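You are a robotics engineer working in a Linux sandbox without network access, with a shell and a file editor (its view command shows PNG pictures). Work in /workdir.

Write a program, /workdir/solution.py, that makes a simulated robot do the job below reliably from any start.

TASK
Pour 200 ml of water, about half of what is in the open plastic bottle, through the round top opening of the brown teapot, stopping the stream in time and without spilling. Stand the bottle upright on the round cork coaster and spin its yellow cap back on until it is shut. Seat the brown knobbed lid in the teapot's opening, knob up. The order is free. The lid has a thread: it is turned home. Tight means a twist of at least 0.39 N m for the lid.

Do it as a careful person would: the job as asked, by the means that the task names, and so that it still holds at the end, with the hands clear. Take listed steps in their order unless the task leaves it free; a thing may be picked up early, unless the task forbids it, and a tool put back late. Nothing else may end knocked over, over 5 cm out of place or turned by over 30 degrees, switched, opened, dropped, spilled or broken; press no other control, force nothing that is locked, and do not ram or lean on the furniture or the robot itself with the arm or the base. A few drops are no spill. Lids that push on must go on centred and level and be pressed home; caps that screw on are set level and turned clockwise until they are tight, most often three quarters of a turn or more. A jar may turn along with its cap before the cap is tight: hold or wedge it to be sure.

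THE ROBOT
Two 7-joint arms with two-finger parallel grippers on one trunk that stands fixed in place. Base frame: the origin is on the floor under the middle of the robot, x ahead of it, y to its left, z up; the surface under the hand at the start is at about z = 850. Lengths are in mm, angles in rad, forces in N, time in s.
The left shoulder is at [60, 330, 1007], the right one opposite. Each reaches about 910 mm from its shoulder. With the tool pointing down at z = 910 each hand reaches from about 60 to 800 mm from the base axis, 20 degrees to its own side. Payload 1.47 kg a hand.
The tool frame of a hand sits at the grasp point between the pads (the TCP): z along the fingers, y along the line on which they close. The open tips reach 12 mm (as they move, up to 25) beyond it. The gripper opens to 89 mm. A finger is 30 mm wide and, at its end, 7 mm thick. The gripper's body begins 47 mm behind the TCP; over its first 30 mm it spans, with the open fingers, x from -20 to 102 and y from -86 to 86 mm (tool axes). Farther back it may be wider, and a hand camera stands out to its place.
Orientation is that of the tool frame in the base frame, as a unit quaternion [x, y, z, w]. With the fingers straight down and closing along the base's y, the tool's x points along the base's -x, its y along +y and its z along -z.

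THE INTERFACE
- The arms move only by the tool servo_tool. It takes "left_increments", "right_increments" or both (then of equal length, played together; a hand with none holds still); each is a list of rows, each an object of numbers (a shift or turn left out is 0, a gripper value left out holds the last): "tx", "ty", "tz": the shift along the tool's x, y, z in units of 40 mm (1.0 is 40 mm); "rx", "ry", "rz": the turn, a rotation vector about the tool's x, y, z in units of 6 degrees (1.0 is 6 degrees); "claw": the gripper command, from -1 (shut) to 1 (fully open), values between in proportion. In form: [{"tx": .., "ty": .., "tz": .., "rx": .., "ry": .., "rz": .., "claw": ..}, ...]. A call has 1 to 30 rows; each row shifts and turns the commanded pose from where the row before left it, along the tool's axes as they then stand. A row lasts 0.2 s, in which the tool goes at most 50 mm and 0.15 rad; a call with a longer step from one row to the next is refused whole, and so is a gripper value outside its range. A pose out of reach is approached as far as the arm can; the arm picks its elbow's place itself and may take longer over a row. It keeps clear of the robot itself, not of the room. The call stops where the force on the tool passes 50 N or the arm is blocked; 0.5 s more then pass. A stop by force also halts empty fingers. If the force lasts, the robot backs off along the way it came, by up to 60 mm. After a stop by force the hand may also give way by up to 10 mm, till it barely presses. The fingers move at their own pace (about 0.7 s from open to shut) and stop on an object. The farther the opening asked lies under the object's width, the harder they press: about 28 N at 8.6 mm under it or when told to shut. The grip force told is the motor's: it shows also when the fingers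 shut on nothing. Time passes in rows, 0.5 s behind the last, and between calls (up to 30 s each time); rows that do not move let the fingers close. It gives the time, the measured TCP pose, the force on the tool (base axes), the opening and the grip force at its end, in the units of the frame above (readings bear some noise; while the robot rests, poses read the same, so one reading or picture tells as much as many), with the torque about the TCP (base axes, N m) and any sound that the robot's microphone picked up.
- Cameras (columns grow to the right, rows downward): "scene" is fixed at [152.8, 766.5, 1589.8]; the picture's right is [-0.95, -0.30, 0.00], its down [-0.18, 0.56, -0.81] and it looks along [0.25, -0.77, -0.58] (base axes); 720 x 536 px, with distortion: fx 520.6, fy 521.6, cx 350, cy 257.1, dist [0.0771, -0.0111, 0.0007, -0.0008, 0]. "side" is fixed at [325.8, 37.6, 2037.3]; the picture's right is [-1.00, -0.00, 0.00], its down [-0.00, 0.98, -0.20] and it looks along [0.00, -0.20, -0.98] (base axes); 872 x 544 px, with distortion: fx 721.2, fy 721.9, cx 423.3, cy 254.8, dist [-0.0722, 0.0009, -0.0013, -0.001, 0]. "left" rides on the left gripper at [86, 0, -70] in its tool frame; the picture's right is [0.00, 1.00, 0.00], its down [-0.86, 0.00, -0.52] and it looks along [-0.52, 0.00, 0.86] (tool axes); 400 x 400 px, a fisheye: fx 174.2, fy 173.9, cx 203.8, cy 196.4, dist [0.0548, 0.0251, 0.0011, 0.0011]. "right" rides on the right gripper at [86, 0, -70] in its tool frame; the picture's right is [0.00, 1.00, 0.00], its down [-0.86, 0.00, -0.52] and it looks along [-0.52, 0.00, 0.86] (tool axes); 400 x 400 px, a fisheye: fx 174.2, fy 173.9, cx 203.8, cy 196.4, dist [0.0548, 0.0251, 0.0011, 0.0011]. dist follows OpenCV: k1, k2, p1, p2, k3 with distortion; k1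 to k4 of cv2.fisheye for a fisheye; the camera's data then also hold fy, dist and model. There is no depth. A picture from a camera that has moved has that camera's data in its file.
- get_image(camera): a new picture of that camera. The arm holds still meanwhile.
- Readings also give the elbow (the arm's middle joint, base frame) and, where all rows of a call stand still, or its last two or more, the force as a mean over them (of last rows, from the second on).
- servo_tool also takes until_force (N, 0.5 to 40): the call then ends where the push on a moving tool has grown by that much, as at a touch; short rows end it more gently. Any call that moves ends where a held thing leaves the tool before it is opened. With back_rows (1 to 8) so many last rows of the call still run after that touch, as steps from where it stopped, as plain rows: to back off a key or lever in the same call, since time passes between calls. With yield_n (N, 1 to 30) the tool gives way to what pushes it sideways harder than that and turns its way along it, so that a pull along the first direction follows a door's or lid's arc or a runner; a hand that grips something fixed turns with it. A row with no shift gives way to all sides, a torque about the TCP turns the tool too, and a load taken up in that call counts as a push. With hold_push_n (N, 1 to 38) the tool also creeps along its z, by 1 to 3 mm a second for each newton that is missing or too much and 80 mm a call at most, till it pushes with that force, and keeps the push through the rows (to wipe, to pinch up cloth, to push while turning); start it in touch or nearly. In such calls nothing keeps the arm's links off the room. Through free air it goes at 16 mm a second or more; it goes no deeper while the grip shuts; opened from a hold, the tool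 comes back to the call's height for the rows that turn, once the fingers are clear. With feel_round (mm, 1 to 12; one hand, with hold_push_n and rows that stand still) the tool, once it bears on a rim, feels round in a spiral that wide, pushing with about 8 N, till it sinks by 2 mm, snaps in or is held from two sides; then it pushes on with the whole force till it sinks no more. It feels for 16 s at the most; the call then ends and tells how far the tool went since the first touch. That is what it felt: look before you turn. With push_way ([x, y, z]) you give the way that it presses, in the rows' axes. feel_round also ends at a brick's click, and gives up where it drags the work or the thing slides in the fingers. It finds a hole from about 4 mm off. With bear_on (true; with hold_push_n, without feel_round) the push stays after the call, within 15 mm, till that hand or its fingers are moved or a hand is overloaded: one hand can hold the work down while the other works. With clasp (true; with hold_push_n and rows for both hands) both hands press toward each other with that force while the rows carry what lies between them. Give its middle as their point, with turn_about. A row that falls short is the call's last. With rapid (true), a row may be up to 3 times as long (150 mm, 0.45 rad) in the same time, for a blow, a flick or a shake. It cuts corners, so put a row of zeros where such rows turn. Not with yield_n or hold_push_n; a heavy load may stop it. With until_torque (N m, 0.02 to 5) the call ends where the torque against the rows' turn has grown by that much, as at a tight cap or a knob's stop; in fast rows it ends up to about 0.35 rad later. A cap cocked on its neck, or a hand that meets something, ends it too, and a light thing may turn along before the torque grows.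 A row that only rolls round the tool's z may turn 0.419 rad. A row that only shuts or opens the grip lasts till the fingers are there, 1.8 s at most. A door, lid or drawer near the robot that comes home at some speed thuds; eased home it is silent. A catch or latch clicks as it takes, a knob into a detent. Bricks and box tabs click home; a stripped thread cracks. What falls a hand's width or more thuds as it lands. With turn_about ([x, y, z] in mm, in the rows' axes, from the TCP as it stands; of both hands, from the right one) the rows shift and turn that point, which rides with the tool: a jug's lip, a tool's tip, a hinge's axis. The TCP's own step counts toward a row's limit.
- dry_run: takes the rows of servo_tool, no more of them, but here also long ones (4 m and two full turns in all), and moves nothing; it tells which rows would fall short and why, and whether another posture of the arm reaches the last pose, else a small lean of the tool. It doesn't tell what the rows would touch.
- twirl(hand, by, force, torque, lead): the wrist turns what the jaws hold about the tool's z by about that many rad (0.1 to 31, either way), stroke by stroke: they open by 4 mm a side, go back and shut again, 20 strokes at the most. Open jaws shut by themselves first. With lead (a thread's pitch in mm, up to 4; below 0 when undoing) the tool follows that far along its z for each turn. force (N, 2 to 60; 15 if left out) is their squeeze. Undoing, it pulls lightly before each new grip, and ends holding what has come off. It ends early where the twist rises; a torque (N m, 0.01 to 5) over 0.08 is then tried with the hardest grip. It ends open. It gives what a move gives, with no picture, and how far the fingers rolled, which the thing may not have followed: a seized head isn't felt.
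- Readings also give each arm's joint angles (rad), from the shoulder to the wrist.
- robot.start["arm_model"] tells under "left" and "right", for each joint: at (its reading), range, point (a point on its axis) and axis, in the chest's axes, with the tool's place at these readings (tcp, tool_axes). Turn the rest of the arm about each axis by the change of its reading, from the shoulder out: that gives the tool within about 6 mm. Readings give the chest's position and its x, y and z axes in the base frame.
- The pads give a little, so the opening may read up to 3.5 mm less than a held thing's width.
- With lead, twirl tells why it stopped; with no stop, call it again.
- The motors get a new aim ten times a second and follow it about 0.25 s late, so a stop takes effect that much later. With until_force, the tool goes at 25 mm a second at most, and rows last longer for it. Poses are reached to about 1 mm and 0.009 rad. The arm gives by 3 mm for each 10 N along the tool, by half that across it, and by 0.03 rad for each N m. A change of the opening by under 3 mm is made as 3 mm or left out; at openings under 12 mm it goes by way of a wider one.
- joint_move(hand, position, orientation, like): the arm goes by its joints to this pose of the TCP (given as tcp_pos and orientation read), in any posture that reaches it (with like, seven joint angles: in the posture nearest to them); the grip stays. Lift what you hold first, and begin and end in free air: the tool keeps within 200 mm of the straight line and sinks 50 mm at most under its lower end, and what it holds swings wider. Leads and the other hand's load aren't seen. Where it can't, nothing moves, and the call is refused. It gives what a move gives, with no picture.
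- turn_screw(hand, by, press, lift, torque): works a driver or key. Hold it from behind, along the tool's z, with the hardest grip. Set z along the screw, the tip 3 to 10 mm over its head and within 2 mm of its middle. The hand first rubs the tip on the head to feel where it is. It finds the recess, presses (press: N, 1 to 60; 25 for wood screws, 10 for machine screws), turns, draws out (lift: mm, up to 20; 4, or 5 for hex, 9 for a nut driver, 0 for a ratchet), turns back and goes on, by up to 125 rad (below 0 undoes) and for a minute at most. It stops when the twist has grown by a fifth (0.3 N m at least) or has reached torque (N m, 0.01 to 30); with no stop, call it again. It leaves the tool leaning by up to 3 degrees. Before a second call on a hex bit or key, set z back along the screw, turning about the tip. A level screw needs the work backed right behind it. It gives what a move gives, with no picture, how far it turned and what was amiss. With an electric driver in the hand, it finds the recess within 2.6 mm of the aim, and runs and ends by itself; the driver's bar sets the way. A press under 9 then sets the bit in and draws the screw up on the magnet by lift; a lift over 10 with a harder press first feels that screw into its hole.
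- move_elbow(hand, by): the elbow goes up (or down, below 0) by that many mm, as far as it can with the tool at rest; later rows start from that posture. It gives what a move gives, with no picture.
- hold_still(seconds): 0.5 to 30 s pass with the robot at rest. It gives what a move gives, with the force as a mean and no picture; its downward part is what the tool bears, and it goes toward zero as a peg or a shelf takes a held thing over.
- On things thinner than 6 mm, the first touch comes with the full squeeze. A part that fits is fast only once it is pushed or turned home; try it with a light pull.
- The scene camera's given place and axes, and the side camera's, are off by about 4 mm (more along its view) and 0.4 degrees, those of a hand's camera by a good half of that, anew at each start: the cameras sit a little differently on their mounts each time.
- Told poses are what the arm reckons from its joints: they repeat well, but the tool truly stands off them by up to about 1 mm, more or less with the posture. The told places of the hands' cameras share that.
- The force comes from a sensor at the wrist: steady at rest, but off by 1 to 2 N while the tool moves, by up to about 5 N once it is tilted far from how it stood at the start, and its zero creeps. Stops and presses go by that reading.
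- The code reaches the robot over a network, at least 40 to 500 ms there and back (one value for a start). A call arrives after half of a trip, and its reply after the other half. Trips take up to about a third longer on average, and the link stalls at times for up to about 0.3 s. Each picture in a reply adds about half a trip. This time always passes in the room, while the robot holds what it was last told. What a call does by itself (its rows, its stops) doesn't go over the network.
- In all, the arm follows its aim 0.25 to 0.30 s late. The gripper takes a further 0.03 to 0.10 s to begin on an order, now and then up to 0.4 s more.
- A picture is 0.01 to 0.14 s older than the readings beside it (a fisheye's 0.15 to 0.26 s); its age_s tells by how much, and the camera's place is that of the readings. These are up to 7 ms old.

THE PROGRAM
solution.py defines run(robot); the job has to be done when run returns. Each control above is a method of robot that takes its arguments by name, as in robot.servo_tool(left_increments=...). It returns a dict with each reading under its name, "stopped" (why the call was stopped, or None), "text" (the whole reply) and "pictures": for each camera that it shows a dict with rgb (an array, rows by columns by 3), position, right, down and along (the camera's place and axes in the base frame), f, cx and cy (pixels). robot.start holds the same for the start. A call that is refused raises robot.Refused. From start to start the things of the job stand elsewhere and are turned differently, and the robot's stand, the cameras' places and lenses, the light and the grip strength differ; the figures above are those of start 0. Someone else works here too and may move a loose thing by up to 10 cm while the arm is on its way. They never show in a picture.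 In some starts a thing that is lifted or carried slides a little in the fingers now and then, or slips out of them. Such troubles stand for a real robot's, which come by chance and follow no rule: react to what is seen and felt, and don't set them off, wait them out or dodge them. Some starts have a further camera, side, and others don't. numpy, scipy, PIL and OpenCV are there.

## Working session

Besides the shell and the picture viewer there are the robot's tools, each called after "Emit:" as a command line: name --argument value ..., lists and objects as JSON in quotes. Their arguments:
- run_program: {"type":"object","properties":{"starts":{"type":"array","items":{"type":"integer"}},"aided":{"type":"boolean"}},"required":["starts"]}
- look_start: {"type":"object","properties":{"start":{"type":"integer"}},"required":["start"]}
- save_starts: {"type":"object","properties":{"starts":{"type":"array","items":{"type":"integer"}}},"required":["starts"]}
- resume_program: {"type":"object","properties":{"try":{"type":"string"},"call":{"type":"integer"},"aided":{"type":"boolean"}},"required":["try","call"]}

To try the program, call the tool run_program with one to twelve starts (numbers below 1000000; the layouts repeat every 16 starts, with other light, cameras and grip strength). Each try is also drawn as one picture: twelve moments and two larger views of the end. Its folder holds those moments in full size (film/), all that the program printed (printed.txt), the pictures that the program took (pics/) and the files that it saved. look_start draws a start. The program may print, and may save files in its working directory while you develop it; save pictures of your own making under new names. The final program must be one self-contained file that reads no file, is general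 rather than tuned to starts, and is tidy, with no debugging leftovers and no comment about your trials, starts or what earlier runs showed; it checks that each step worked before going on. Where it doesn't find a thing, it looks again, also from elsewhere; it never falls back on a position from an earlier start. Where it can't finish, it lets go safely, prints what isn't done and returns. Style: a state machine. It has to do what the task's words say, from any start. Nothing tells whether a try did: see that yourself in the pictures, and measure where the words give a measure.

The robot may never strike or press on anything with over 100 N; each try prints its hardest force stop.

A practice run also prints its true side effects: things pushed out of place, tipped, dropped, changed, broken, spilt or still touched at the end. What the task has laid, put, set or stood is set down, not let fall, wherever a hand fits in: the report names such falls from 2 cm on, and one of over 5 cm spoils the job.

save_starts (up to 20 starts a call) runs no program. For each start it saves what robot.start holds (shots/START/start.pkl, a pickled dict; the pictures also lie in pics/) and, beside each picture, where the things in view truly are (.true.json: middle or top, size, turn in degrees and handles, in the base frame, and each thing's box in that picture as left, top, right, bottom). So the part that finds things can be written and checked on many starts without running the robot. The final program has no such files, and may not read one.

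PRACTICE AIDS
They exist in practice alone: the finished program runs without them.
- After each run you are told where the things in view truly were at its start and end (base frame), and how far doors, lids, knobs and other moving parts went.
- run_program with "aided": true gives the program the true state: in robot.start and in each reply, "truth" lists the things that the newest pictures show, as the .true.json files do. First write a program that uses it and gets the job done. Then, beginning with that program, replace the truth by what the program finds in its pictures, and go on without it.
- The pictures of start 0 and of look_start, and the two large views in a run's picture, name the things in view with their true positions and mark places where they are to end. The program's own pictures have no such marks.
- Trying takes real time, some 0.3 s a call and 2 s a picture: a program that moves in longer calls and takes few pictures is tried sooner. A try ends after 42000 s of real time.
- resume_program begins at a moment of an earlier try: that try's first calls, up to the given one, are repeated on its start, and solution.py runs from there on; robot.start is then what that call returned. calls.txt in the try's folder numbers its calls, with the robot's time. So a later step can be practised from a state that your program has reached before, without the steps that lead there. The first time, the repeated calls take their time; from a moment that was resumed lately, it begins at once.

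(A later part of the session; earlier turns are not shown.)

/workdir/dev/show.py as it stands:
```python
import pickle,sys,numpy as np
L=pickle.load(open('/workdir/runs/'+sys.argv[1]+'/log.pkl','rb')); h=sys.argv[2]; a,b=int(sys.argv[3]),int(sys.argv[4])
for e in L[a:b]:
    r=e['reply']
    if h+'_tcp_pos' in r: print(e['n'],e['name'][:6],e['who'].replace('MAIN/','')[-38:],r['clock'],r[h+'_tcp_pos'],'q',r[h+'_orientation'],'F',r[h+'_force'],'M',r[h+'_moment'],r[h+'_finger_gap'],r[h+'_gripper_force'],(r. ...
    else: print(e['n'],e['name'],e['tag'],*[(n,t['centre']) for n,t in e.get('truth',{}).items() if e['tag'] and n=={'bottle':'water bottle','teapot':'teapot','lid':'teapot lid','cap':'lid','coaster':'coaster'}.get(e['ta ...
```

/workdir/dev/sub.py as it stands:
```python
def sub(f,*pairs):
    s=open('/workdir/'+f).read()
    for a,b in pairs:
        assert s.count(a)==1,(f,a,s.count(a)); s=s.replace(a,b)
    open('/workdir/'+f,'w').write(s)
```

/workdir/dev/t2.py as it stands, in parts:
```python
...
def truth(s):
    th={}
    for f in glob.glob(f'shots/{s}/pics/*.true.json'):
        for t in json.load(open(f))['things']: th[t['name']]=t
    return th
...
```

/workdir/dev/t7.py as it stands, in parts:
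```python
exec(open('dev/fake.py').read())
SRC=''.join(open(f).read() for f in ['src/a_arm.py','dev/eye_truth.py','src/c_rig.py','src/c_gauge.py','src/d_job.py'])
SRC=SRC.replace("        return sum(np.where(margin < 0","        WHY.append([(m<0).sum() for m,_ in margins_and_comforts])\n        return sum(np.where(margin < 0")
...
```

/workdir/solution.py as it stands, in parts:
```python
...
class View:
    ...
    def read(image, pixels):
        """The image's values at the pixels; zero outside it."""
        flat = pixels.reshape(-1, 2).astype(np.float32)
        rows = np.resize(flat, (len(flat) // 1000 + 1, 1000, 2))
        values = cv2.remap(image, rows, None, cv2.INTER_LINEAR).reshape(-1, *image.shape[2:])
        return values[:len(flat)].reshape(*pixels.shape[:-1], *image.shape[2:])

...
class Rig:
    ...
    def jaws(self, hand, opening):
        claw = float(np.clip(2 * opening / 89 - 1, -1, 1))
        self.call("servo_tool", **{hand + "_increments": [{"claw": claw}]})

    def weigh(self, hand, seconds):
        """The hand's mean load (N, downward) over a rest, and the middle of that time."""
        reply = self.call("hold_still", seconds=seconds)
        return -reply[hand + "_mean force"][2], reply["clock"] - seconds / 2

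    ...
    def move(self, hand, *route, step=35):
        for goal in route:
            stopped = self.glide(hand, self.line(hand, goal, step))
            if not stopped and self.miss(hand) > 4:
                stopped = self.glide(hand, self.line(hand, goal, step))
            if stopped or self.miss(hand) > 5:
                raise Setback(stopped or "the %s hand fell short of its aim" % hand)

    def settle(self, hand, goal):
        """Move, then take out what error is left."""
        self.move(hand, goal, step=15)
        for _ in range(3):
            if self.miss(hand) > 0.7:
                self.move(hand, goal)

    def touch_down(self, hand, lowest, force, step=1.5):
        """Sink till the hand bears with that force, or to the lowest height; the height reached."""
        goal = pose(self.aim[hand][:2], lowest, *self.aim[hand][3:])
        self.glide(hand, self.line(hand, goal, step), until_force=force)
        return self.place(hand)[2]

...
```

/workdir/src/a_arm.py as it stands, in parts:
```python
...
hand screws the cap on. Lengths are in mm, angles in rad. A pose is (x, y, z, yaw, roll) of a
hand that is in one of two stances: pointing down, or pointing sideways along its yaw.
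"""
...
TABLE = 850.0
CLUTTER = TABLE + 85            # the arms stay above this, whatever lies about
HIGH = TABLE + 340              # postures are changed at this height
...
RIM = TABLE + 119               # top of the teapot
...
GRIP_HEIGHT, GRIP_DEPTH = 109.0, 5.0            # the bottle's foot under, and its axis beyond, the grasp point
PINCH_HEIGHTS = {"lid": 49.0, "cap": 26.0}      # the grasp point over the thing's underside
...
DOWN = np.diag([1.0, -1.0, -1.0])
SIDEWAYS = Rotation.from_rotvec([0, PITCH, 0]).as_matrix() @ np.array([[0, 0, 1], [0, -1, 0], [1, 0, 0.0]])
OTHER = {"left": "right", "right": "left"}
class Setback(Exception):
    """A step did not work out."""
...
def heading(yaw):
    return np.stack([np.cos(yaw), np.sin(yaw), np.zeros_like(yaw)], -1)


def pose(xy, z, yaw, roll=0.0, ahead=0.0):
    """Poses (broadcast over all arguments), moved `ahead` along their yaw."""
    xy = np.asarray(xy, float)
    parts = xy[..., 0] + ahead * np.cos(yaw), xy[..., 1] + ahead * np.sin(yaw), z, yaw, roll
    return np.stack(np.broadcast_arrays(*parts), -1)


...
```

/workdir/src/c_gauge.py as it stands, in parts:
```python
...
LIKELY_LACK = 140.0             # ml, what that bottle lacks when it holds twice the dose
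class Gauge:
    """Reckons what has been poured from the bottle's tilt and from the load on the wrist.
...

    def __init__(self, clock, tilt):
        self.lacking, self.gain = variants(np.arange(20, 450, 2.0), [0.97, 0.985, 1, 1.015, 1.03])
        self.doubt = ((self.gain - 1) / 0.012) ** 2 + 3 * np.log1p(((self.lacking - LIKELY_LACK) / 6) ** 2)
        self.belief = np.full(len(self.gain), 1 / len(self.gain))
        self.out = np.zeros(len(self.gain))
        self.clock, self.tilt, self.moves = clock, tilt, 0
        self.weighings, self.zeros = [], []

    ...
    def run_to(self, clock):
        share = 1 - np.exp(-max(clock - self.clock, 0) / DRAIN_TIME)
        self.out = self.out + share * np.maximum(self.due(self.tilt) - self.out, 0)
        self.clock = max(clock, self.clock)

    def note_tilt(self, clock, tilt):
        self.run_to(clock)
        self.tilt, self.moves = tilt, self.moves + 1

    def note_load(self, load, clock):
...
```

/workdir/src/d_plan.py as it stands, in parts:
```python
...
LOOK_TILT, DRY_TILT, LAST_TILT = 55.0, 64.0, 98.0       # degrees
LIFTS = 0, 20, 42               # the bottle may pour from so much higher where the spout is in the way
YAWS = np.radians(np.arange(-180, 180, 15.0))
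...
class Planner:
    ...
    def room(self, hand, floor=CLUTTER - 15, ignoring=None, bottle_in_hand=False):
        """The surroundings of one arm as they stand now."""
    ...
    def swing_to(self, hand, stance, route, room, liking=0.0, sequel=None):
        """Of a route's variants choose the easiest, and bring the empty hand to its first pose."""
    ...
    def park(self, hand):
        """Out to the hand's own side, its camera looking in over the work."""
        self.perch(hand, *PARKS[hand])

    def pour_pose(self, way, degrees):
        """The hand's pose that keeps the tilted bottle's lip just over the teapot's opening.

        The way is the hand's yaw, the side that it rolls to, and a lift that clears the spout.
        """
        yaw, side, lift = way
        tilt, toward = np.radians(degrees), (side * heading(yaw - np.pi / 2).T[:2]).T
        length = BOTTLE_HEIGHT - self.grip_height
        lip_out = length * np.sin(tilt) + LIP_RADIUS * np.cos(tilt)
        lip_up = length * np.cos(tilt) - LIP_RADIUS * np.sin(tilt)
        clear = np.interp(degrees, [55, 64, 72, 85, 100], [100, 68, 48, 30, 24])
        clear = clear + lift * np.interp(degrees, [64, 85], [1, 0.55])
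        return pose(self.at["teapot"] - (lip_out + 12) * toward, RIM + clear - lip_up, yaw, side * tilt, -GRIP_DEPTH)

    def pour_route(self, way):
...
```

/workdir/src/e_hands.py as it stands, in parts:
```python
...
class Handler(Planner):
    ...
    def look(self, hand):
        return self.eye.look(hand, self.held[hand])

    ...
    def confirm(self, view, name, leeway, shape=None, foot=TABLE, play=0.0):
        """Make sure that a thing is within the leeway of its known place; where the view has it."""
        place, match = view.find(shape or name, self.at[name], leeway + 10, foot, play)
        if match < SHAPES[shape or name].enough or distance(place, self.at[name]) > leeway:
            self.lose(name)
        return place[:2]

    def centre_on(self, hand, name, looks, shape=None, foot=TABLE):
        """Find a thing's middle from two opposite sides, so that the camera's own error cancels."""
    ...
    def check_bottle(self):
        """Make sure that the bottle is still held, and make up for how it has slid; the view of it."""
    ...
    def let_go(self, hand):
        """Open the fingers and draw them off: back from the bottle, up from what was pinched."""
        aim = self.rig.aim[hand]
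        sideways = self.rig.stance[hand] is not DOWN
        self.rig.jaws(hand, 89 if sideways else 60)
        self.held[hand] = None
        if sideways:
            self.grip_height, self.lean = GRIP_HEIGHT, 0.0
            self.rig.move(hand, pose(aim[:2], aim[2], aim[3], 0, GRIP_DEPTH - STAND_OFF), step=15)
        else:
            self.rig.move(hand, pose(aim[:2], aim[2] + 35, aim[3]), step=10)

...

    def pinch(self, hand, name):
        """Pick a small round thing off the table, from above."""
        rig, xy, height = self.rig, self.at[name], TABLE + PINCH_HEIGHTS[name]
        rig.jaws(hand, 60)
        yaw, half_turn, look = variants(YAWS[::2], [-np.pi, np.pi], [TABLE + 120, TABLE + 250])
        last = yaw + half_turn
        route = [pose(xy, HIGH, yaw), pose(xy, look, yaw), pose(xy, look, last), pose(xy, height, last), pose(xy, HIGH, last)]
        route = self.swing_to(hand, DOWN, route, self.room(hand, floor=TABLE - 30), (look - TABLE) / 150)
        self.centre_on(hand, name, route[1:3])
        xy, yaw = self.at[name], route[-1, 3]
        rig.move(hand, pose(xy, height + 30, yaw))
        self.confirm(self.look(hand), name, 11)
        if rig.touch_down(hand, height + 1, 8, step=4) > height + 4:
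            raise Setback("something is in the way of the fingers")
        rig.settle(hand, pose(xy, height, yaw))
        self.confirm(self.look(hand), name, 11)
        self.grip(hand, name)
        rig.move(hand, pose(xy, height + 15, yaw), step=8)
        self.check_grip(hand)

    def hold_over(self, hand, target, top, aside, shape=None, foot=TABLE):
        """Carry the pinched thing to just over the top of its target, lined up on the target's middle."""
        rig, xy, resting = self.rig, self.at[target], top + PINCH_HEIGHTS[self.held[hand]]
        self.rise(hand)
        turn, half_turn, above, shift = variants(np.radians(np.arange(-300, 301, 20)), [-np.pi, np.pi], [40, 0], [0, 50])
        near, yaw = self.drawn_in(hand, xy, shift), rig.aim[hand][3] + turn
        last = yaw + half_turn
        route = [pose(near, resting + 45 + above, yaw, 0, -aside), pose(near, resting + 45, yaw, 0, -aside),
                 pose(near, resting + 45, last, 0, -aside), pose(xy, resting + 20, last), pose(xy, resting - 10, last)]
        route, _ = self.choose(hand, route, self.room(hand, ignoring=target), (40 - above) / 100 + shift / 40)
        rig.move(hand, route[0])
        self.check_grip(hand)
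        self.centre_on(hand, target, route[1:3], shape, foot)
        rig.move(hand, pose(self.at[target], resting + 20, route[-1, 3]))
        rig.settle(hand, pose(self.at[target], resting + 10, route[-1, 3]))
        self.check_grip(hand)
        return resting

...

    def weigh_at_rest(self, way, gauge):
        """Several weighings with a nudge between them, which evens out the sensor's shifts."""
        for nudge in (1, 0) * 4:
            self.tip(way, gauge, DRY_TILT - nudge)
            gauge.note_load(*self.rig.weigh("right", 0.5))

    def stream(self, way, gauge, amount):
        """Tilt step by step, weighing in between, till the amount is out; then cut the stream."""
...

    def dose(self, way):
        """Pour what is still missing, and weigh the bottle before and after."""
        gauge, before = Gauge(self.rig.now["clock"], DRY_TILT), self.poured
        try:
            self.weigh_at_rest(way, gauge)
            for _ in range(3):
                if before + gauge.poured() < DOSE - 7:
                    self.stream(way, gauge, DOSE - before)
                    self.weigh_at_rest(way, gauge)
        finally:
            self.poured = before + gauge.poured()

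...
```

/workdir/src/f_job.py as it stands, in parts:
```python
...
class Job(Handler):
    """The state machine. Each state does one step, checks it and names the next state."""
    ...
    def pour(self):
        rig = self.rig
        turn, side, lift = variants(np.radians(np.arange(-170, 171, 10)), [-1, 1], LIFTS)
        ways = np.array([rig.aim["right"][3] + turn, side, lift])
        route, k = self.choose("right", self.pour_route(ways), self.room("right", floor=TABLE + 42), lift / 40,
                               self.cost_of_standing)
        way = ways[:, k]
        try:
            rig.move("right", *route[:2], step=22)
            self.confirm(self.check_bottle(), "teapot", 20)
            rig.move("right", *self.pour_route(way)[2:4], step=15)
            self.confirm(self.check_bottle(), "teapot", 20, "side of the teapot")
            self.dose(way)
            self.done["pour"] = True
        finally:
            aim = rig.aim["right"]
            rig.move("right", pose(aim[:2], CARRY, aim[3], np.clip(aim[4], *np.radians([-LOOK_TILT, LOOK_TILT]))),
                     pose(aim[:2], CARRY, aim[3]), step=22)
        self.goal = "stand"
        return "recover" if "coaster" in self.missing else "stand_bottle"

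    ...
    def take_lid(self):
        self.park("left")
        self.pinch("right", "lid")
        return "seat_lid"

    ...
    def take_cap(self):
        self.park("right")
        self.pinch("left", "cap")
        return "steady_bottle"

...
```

```bash
cd /workdir && cp -r src src_v3b && python3 - <<'E'
exec(open('dev/sub.py').read())
sub('src/a_arm.py',('''SIDEWAYS = Rot''','''ACROSS = np.array([[0, 1, 0], [1, 0, 0], [0, 0, -1.0]])
SIDEWAYS = Rot'''),
('''hand that is in one of two stances: pointing down, or pointing sideways along its yaw.''',
'''hand in one of three stances: DOWN with its camera toward the yaw, down with its fingers closing
along the yaw (ACROSS), or pointing SIDEWAYS along the yaw. It rolls about the yaw's direction.'''))
sub('src/d_plan.py',('LIFTS = 0, 20, 42               # the bottle may pour from so much higher where the spout is in the way',
'LIFTS = 0, 10, 26               # the bottle may pour from so much higher where the spout is in the way'),
('''        clear = np.interp(degrees, [55, 64, 72, 85, 100], [100, 68, 48, 30, 24])
        clear = clear + lift * np.interp(degrees, [64, 85], [1, 0.55])
        return pose(self.at["teapot"] - (lip_out + 12) * toward, RIM + clear - lip_up, yaw, side * tilt, -GRIP_DEPTH)
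''','''        clear = np.interp(degrees, [64, 72, 85, 100], [85, 62, 40, 35]) + lift * np.interp(degrees, [64, 85], [1, 0.5])
        foot_down = self.grip_height * np.cos(tilt) + 32 * np.sin(tilt)
        height = np.maximum(RIM + clear - lip_up, CLUTTER + foot_down) + self.headroom
        return pose(self.at["teapot"] - (lip_out + 12) * toward, height, yaw, side * tilt, -GRIP_DEPTH)
'''),
('''        self.grip_height, self.lean = GRIP_HEIGHT, 0.0
        self.done''','''        self.grip_height, self.lean, self.headroom = GRIP_HEIGHT, 0.0, 0.0
        self.done'''))
sub('src/c_gauge.py',('''    def __init__(self, clock, tilt):''','''    def __init__(self, clock, tilt, load, poured_before):'''),
('''        self.doubt = ((self.gain - 1) / 0.012) ** 2 + 3 * np.log1p(((self.lacking - LIKELY_LACK) / 6) ** 2)
''','''        surprise = (self.lacking - LIKELY_LACK - poured_before) / 6
        self.doubt = ((self.gain - 1) / 0.012) ** 2 + 3 * np.log1p(surprise ** 2)
'''),
('self.clock, self.tilt, self.moves = clock, tilt, 0','self.clock, self.tilt, self.load, self.moves = clock, tilt, load, 0'),
('''        self.run_to(clock)
        self.weighings''','''        self.run_to(clock)
        self.load = load
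        self.weighings'''))
sub('src/e_hands.py',('''    def weigh_at_rest(self''','''    def weigh(self, gauge):
        """A jump in the load that no stream could cause is a touch, so the next pour is from higher up."""
        load, clock = self.rig.weigh("right", 0.5)
        if abs(load - gauge.load) > 1.2:
            self.headroom = min(self.headroom + 12, 24)
            raise Setback("the bottle or the hand bears on something")
        gauge.note_load(load, clock)

    def weigh_at_rest(self'''),
('''            gauge.note_load(*self.rig.weigh("right", 0.5))

    def stream''','''            self.weigh(gauge)

    def stream'''),
('''                gauge.note_load(*self.rig.weigh("right", 0.5))
''','''                self.weigh(gauge)
'''),
('''    def dose(self, way):''','''    def dose(self, way, free_load):'''),
('''Gauge(self.rig.now["clock"], DRY_TILT), self.poured''','''Gauge(self.rig.now["clock"], DRY_TILT, free_load, self.poured), self.poured'''),
('''    def pinch(self, hand, name):
        """Pick a small round thing off the table, from above."""
''','''    def hover_over(self, hand, name):
        """Bring the open hand over a small round thing on the table; two close views of it."""
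'''),
('''        self.centre_on(hand, name, route[1:3])
        xy, yaw = self.at[name], route[-1, 3]
''','''        return self.centre_on(hand, name, route[1:3])

    def pinch(self, hand, name):
        """Pick up the thing that the hand hovers over."""
        rig, xy, height, yaw = self.rig, self.at[name], TABLE + PINCH_HEIGHTS[name], self.rig.aim[hand][3]
'''),
('''    def hold_over(self''','''    def turn_cap_over(self, hand):
        """Two quarter turns about the line between the fingertips: onto the cap's edge, and on from there."""
        rig, route, forward = self.rig, [pose(self.at["cap"], HIGH, YAWS)], heading(YAWS + np.pi / 2)[:, :2]
        for take, leave in ((9, -23.5), (16, -14)):
            route += [pose(self.at["cap"] + take * forward, TABLE + up, YAWS, -np.pi / 6) for up in (46, 30, 46)]
            route += [pose(self.at["cap"] + leave * forward, TABLE + up, YAWS, np.pi / 3) for up in (46, 26.5, 46)]
        route.append(pose(self.at["cap"], TABLE + 70, YAWS))
        route = self.swing_to(hand, ACROSS, route, self.room(hand, floor=TABLE - 30), 1 - forward[:, 0])
        for (over, low, up), opening in zip(route[1:-1].reshape(4, 3, 5), (26, 46) * 2):
            rig.move(hand, over, step=25)
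            rig.settle(hand, over)
            if rig.touch_down(hand, low[2], 6) > low[2] + 4:
                rig.move(hand, up, route[-1], step=25)
                raise Setback("something is in the way of the hand")
            rig.jaws(hand, opening)
            rig.move(hand, up, step=8)
        rig.move(hand, route[-1], step=25)

    def hold_over(self'''),
('''        sideways = self.rig.stance[hand] is not DOWN
''','''        sideways = self.held[hand] == "bottle"
'''))
sub('src/f_job.py',('''            self.confirm(self.check_bottle(), "teapot", 20)
''','''            self.confirm(self.check_bottle(), "teapot", 20)
            free_load, _ = rig.weigh("right", 0.5)
'''),('self.dose(way)','self.dose(way, free_load)'),
('''        self.pinch("right", "lid")''','''        self.hover_over("right", "lid")
        self.pinch("right", "lid")'''),
('''        self.pinch("left", "cap")''','''        self.hover_over("left", "cap")
        self.pinch("left", "cap")'''))
E
cat > dev/x9.py <<'E'
# flip the cap to and fro, with looks in between
def MAIN(r):
    j=Job(r); N={'bottle':'water bottle','teapot':'teapot','lid':'teapot lid','cap':'lid','coaster':'coaster'}
    for k,n in N.items():
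        if n in r.truth: j.at[k]=np.array(r.truth[n]['centre'][:2],float)
    j.spout=np.radians(r.truth['teapot']['yaw']+180); j.missing=set(); j.goal='cap'
    j.look('left'); j.park('right')
    for i in range(3):
        try:
            j.hover_over('left','cap')
        except Setback as s:
            print(s); r.get_image(camera='scene'); j.at['cap']=np.array(r.truth['lid']['centre'][:2],float); j.hover_over('left','cap')
        t=r.truth['lid']; print(i,r.n,'seen',j.at['cap'].round(1),'true',t['centre'],t['tilt'])
        j.rig.move('left',pose(j.at['cap'],TABLE+56,j.rig.aim['left'][3])); j.look('left')
        if i<2:
            try: j.turn_cap_over('left')
            except Setback as s: print(s)
E
cat src/*.py dev/logwrap.py dev/x9.py > solution.py; cat dev/t9.py | head -60
```

```text
# planner test: kinematic stand-in, true places, layouts shaken about
exec(open('dev/fake.py').read())
import os, traceback, io, contextlib
from multiprocessing import Pool
SRC=''.join(open(f).read() for f in sorted(glob.glob('src/*.py')))
SRC=SRC.replace("        return sum(np.where(margin < 0","        WHY.append([(m<0).sum() for m,_ in margins_and_comforts])\n        return sum(np.where(margin < 0")
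ns={'WHY':[]}; exec(SRC,ns); Job,Rig,pose,heading=ns['Job'],ns['Rig'],ns['pose'],ns['heading']; Fake=make(ns)
TRUE={'bottle':'water bottle','teapot':'teapot','lid':'teapot lid','cap':'lid','coaster':'coaster'}
W={}
class V:
    def find(s,name,near,reach,foot,play=0):
        n='bottle' if 'ring' in name or name=='cap on the bottle' else 'coaster' if 'coaster' in name else 'teapot' if 'teapot' in name else name
        if W['fail'] and W['rng'].random()<W['fail']: return np.append(near,foot),0.
        return np.append(W[n],foot),1.
    def hide_neck(s,xy): pass
    def shows(s,*a): return True
    def spout_votes(s,xy): return ns['ROUND']@heading(W['spout'])
class E:
    def __init__(s,rig): pass
    def look(s,h,held): return V()
    def hold_on_bottle(s,v): return np.array([W['gh'],W['lean']])*(W['job'].rig.place('right')[2]>1000)
ns['Eye']=E; ns['search']=lambda v,n,t,l:(W[n].copy(),1.,0.)
def td(s,h,low,force,step=1.5):
    j=W['job']; up=0 if force==8 else {'bottle':15,'lid':8 if force==4 else 7,'cap':17 if force==4 else 8}[j.held[h]]
    s.move(h,pose(s.aim[h][:2],low+up,s.aim[h][3])); return s.place(h)[2]
Rig.touch_down=td
def work(s,h,c,/,**k):
    if c=='servo_tool': s.move(h,s.aim[h]-[0,0,6.4,0,0])
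    else: s.jaws(h,45)
    return {'stopped':'rose to the torque','fingers rolled':4}
Rig.work=work
def dose(s,w): s.poured=200; W['info']+=' yaw %.0f side %d lift %d'%(np.degrees(w[0]),w[1],w[2])
Job.dose=dose; Job.cap_is_caught=lambda s:True
ol=Job.let_go
def lg(s,h):
    if s.held[h]=='bottle': W['bottle']=s.rig.place(h)[:2]+5*heading(s.rig.aim[h][3])[:2]
    ol(s,h)
Job.let_go=lg
oi=ns['NoWay'].__init__
def ni(s,h):
    oi(s,h); who=[f.name for f in traceback.extract_stack() if f.filename=='<string>'][1:]
    j=W['job']; W['info']+='\n      other aim %s elbow %s coaster %s teapot %s'%(j.rig.aim[ns['OTHER'][h]].round(),j.rig.balls(ns['OTHER'][h])[4].round(),W['coaster'].round(),W['teapot'].round()); W['info']+='\n      noway %s %s aim %s q %s %s'%(h,'/'.join(who),j.rig.aim[h].round(1),j.rig.joints(h).round(2),{k:v for k,v in zip('linkfloor handfloor wrist-things hand-things other stand own1 own2 limits ease'.split(),np.sum(ns['WHY'][-25:],0).tolist()) if v})
ns['NoWay'].__init__=ni
def one(a):
    s,k=a; rng=np.random.default_rng(1000*s+k); T=truth(s); W.clear(); W.update(info='',rng=rng,fail=float(os.environ.get('FAIL',0)),gh=(k>0)*rng.uniform(-3,16),lean=(k>0)*rng.uniform(-.22,.12))
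    for n,t in TRUE.items(): W[n]=np.array(T[t]['centre'][:2],float)+rng.normal(0,float(os.environ.get('SD',4)),2)*(k>0)
    W['spout']=np.radians(T['teapot']['yaw']+180+(k>0)*rng.normal(0,4)); W['teapot']-=3.5*heading(W['spout'])[:2]
    if k>0 and rng.random()<.5:
        for _ in range(50):
            p=W['lid']+rng.uniform(40,100)*heading(rng.uniform(0,6.3))[:2]
            if p[0]>190 and ns['distance'](p,W['teapot'])>150 and ns['distance'](p,W['bottle'])>100: W['lid']=p; break
    f=Fake(pickle.load(open(f'shots/{s}/start.pkl','rb')),T); t=time.time(); j=W['job']=Job(f); out=io.StringIO()
    with contextlib.redirect_stdout(out): j.run()
    return '%s start %d(%d)/%d %.0fs sim %.0f %s %s %s'%('ok ' if all(j.done.values()) else 'BAD',s,s%16,k,time.time()-t,f.clock,sum(j.setbacks.values()) or '',W['info'],out.getvalue().replace('poured about 200 ml','').replace('\n',' | '))
if __name__=='__main__':
    jobs=eval(sys.argv[1])
    with Pool(2) as P:
        for r in P.imap(one,jobs): print(r,flush=True)
```

Emit:
run_program --starts '[10]' --aided true

```text
start 10: the program ran to its end; ended at 163 s after 84 calls; force stops 0; side effects: none; picture: runs/026_start10/film.png
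truly, at the start (base frame, mm): water bottle middle [199.0, 225.0, 956.0], turned 166.0 degrees; teapot middle [539.0, -192.0, 909.0], turned 178.0 degrees; coaster middle [341.0, 153.0, 853.0], turned 49.0 degrees; teapot lid middle [339.0, -184.0, 870.0], turned 29.0 degrees; lid middle [280.0, -50.0, 856.0], turned -90.0 degrees; rubber stamp middle [480.0, 100.0, 889.0], turned -80.0 degrees; ink pad middle [530.0, 250.0, 858.0], turned -90.0 degrees; binder clip middle [600.0, 70.0, 858.0], turned -60.0 degrees; voucher card middle [618.0, -50.0, 850.0], turned -87.0 degrees
truly, at the end (base frame, mm): water bottle middle [199.0, 225.0, 956.0], turned 166.0 degrees; teapot middle [539.0, -192.0, 909.0], turned 178.0 degrees; coaster middle [341.0, 153.0, 853.0], turned 49.0 degrees; teapot lid middle [339.0, -184.0, 870.0], turned 29.0 degrees; lid middle [282.0, -50.0, 856.0], turned -147.0 degrees; rubber stamp middle [480.0, 100.0, 889.0], turned -80.0 degrees; binder clip middle [600.0, 70.0, 858.0], turned -60.0 degrees; voucher card middle [618.0, -50.0, 850.0], turned -87.0 degrees; ink pad middle [530.0, 250.0, 858.0], turned -90.0 degrees; stapled receipt bundle middle [341.0, -430.0, 865.0], turned -95.0 degrees; front blue clip middle [226.0, -493.0, 905.0], turned to 160.0 degrees (shut 0.0, open 160.0); clear plastic box middle [338.0, -497.0, 891.0], turned -92.0 degrees; back blue clip middle [450.0, -501.0, 905.0], turned to 160.0 degrees (shut 0.0, open 160.0); pen middle [670.0, 140.0, 855.0], turned -20.0 degrees
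truly, parts that move: front blue clip turns from 0 (shut) to 160 (open) degrees: 160 at the start, 160 to 160 on the way, 160 at the end; back blue clip turns from 0 (shut) to 160 (open) degrees: 160 at the start, 160 to 160 on the way, 160 at the end
0 8 seen [280.2 -50. ] true [280.0, -50.0, 856.0] 0
1 45 seen [280.5 -50.8] true [281.0, -50.0, 856.0] 180
2 82 seen [281.9 -50.9] true [282.0, -50.0, 856.0] 0
```

```bash
cd /workdir; python3 dev/show.py 026_start10 left 10 42 | cut -c1-175
```

```text
10 get_image 
11 servo_ turn_cap_over/swing_to/rise/move 19.7 [280.4, -50.4, 960.5] q [0.967, -0.255, -0.003, 0.001] F [-0.1, 0.0, 0.0] M [0.0, -0.02, -0.01] 60.0 0.1  
12 servo_ turn_cap_over/swing_to/rise/move 21.9 [279.6, -50.0, 1189.5] q [0.966, -0.26, 0.002, -0.001] F [-0.1, 0.3, 0.2] M [-0.05, -0.02, 0.0] 60.0 0.0  
13 joint_ turn_cap_over/swing_to/swing 24.0 [279.8, -50.1, 1189.8] q [1.0, 0.002, 0.002, 0.0] F [0.0, 0.1, 0.0] M [-0.02, 0.0, 0.0] 60.0 0.0  
14 servo_ turn_cap_over/move 27.2 [288.8, -49.8, 896.2] q [0.966, -0.003, -0.259, -0.002] F [0.5, 0.1, -0.2] M [-0.03, 0.07, 0.01] 60.0 0.1  
15 servo_ turn_cap_over/settle/move 28.0 [289.3, -49.9, 896.0] q [0.965, 0.001, -0.261, 0.003] F [0.0, 0.1, 0.0] M [-0.01, 0.01, 0.01] 60.0 0.1  
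16 servo_ turn_cap_over/settle/move 28.9 [289.1, -50.0, 896.0] q [0.966, 0.001, -0.258, 0.0] F [-0.2, 0.1, 0.2] M [-0.02, -0.04, 0.0] 60.0 0.1  
17 servo_ turn_cap_over/touch_down 31.9 [288.1, -50.2, 879.5] q [0.966, -0.003, -0.259, -0.002] F [0.2, 0.0, 0.3] M [0.0, 0.01, 0.0] 60.0 0.0  
18 servo_ turn_cap_over/jaws 33.7 [288.0, -50.2, 879.5] q [0.966, -0.003, -0.259, -0.002] F [0.2, -0.1, 0.4] M [0.01, 0.0, 0.0] 31.6 21.8  
19 servo_ turn_cap_over/move 34.9 [289.4, -49.6, 896.7] q [0.966, 0.001, -0.259, -0.001] F [-0.1, 0.0, 0.1] M [0.0, -0.03, -0.01] 31.6 21.6  
20 servo_ turn_cap_over/move 38.9 [257.0, -51.0, 895.7] q [0.866, 0.0, 0.499, 0.0] F [0.4, 0.7, -0.2] M [-0.05, 0.01, -0.09] 31.6 21.7  
21 servo_ turn_cap_over/settle/move 39.9 [256.3, -49.8, 895.2] q [0.867, 0.001, 0.498, -0.001] F [0.5, 0.6, -0.1] M [-0.05, 0.03, -0.09] 31.6 21.6  
22 servo_ turn_cap_over/settle/move 40.8 [256.4, -49.8, 896.4] q [0.865, 0.001, 0.501, 0.002] F [0.4, 0.8, 0.0] M [-0.07, 0.03, -0.11] 31.6 21.1  
23 servo_ turn_cap_over/touch_down 44.2 [257.5, -50.2, 876.1] q [0.865, 0.001, 0.501, 0.002] F [0.2, 0.6, -0.1] M [-0.04, 0.0, -0.08] 31.6 21.8  
24 servo_ turn_cap_over/jaws 45.2 [257.7, -49.9, 876.2] q [0.865, 0.0, 0.502, 0.0] F [0.5, 0.7, -0.2] M [-0.06, 0.0, -0.11] 45.6 0.0  
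25 servo_ turn_cap_over/move 46.6 [256.2, -49.9, 895.7] q [0.865, 0.0, 0.502, 0.0] F [0.2, 0.7, -0.3] M [-0.06, -0.03, -0.09] 45.6 0.0  
26 servo_ turn_cap_over/move 50.7 [296.8, -50.2, 896.2] q [0.966, 0.0, -0.26, -0.001] F [0.0, -0.4, 0.0] M [0.04, 0.01, -0.03] 45.6 0.0  
27 servo_ turn_cap_over/settle/move 51.8 [296.4, -50.1, 896.0] q [0.966, -0.001, -0.259, -0.001] F [0.2, -0.1, 0.1] M [0.0, 0.01, -0.01] 45.6 0.1  
28 servo_ turn_cap_over/touch_down 54.8 [295.4, -49.8, 879.2] q [0.966, 0.0, -0.259, -0.001] F [0.4, 0.0, 0.0] M [0.0, 0.05, 0.0] 45.6 0.0  
29 servo_ turn_cap_over/jaws 56.4 [295.2, -50.2, 879.4] q [0.966, 0.0, -0.26, 0.001] F [0.1, 0.2, 0.0] M [-0.02, 0.01, 0.01] 31.6 21.8  
30 servo_ turn_cap_over/move 57.6 [295.9, -49.4, 896.9] q [0.966, 0.0, -0.26, 0.001] F [0.2, -0.1, -0.2] M [0.01, 0.03, -0.01] 31.6 21.5  
31 servo_ turn_cap_over/move 61.6 [266.4, -50.3, 895.6] q [0.866, 0.0, 0.499, -0.001] F [0.1, 0.7, 0.0] M [-0.05, 0.02, -0.08] 31.6 22.2  
32 servo_ turn_cap_over/settle/move 62.7 [266.4, -50.3, 895.4] q [0.867, 0.0, 0.499, -0.001] F [0.4, 0.6, 0.0] M [-0.05, 0.03, -0.08] 31.6 21.5  
33 servo_ turn_cap_over/settle/move 63.5 [265.8, -49.8, 895.8] q [0.865, 0.001, 0.502, 0.002] F [0.3, 0.8, 0.0] M [-0.07, 0.01, -0.11] 31.6 21.8  
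34 servo_ turn_cap_over/touch_down 66.9 [266.9, -49.7, 877.1] q [0.867, 0.0, 0.499, -0.001] F [0.6, 0.8, 0.2] M [-0.07, 0.07, -0.11] 31.6 21.2  
35 servo_ turn_cap_over/jaws 67.9 [267.0, -49.7, 877.1] q [0.867, 0.0, 0.499, -0.001] F [0.6, 0.6, 0.3] M [-0.06, 0.07, -0.08] 45.6 0.0  
36 servo_ turn_cap_over/move 69.4 [266.4, -50.1, 895.8] q [0.867, 0.0, 0.499, 0.0] F [0.5, 0.8, -0.2] M [-0.06, 0.01, -0.11] 45.6 0.1  
37 servo_ turn_cap_over/move 72.4 [279.8, -50.7, 920.3] q [1.0, -0.001, 0.003, 0.001] F [-0.1, 0.2, 0.0] M [-0.04, -0.02, 0.0] 45.6 0.0  
38 servo_ hover_over/jaws 73.4 [279.9, -50.7, 920.3] q [1.0, -0.001, 0.003, 0.001] F [0.0, 0.2, 0.0] M [-0.03, 0.0, -0.01] 59.6 0.1  
39 servo_ hover_over/swing_to/rise/move 74.7 [280.5, -49.3, 959.6] q [1.0, -0.001, 0.0, -0.002] F [0.0, -0.1, 0.2] M [0.01, 0.0, 0.0] 59.6 0.1  
40 servo_ hover_over/swing_to/rise/move 76.9 [279.0, -50.1, 1190.4] q [1.0, 0.004, 0.003, 0.0] F [0.1, 0.0, 0.2] M [0.0, 0.01, 0.0] 59.6 0.1  
41 joint_ hover_over/swing_to/swing 79.2 [280.7, -49.9, 1190.1] q [1.0, -0.002, 0.003, 0.0] F [0.3, 0.0, 0.1] M [0.0, 0.04, 0.0] 59.6 0.1  
```

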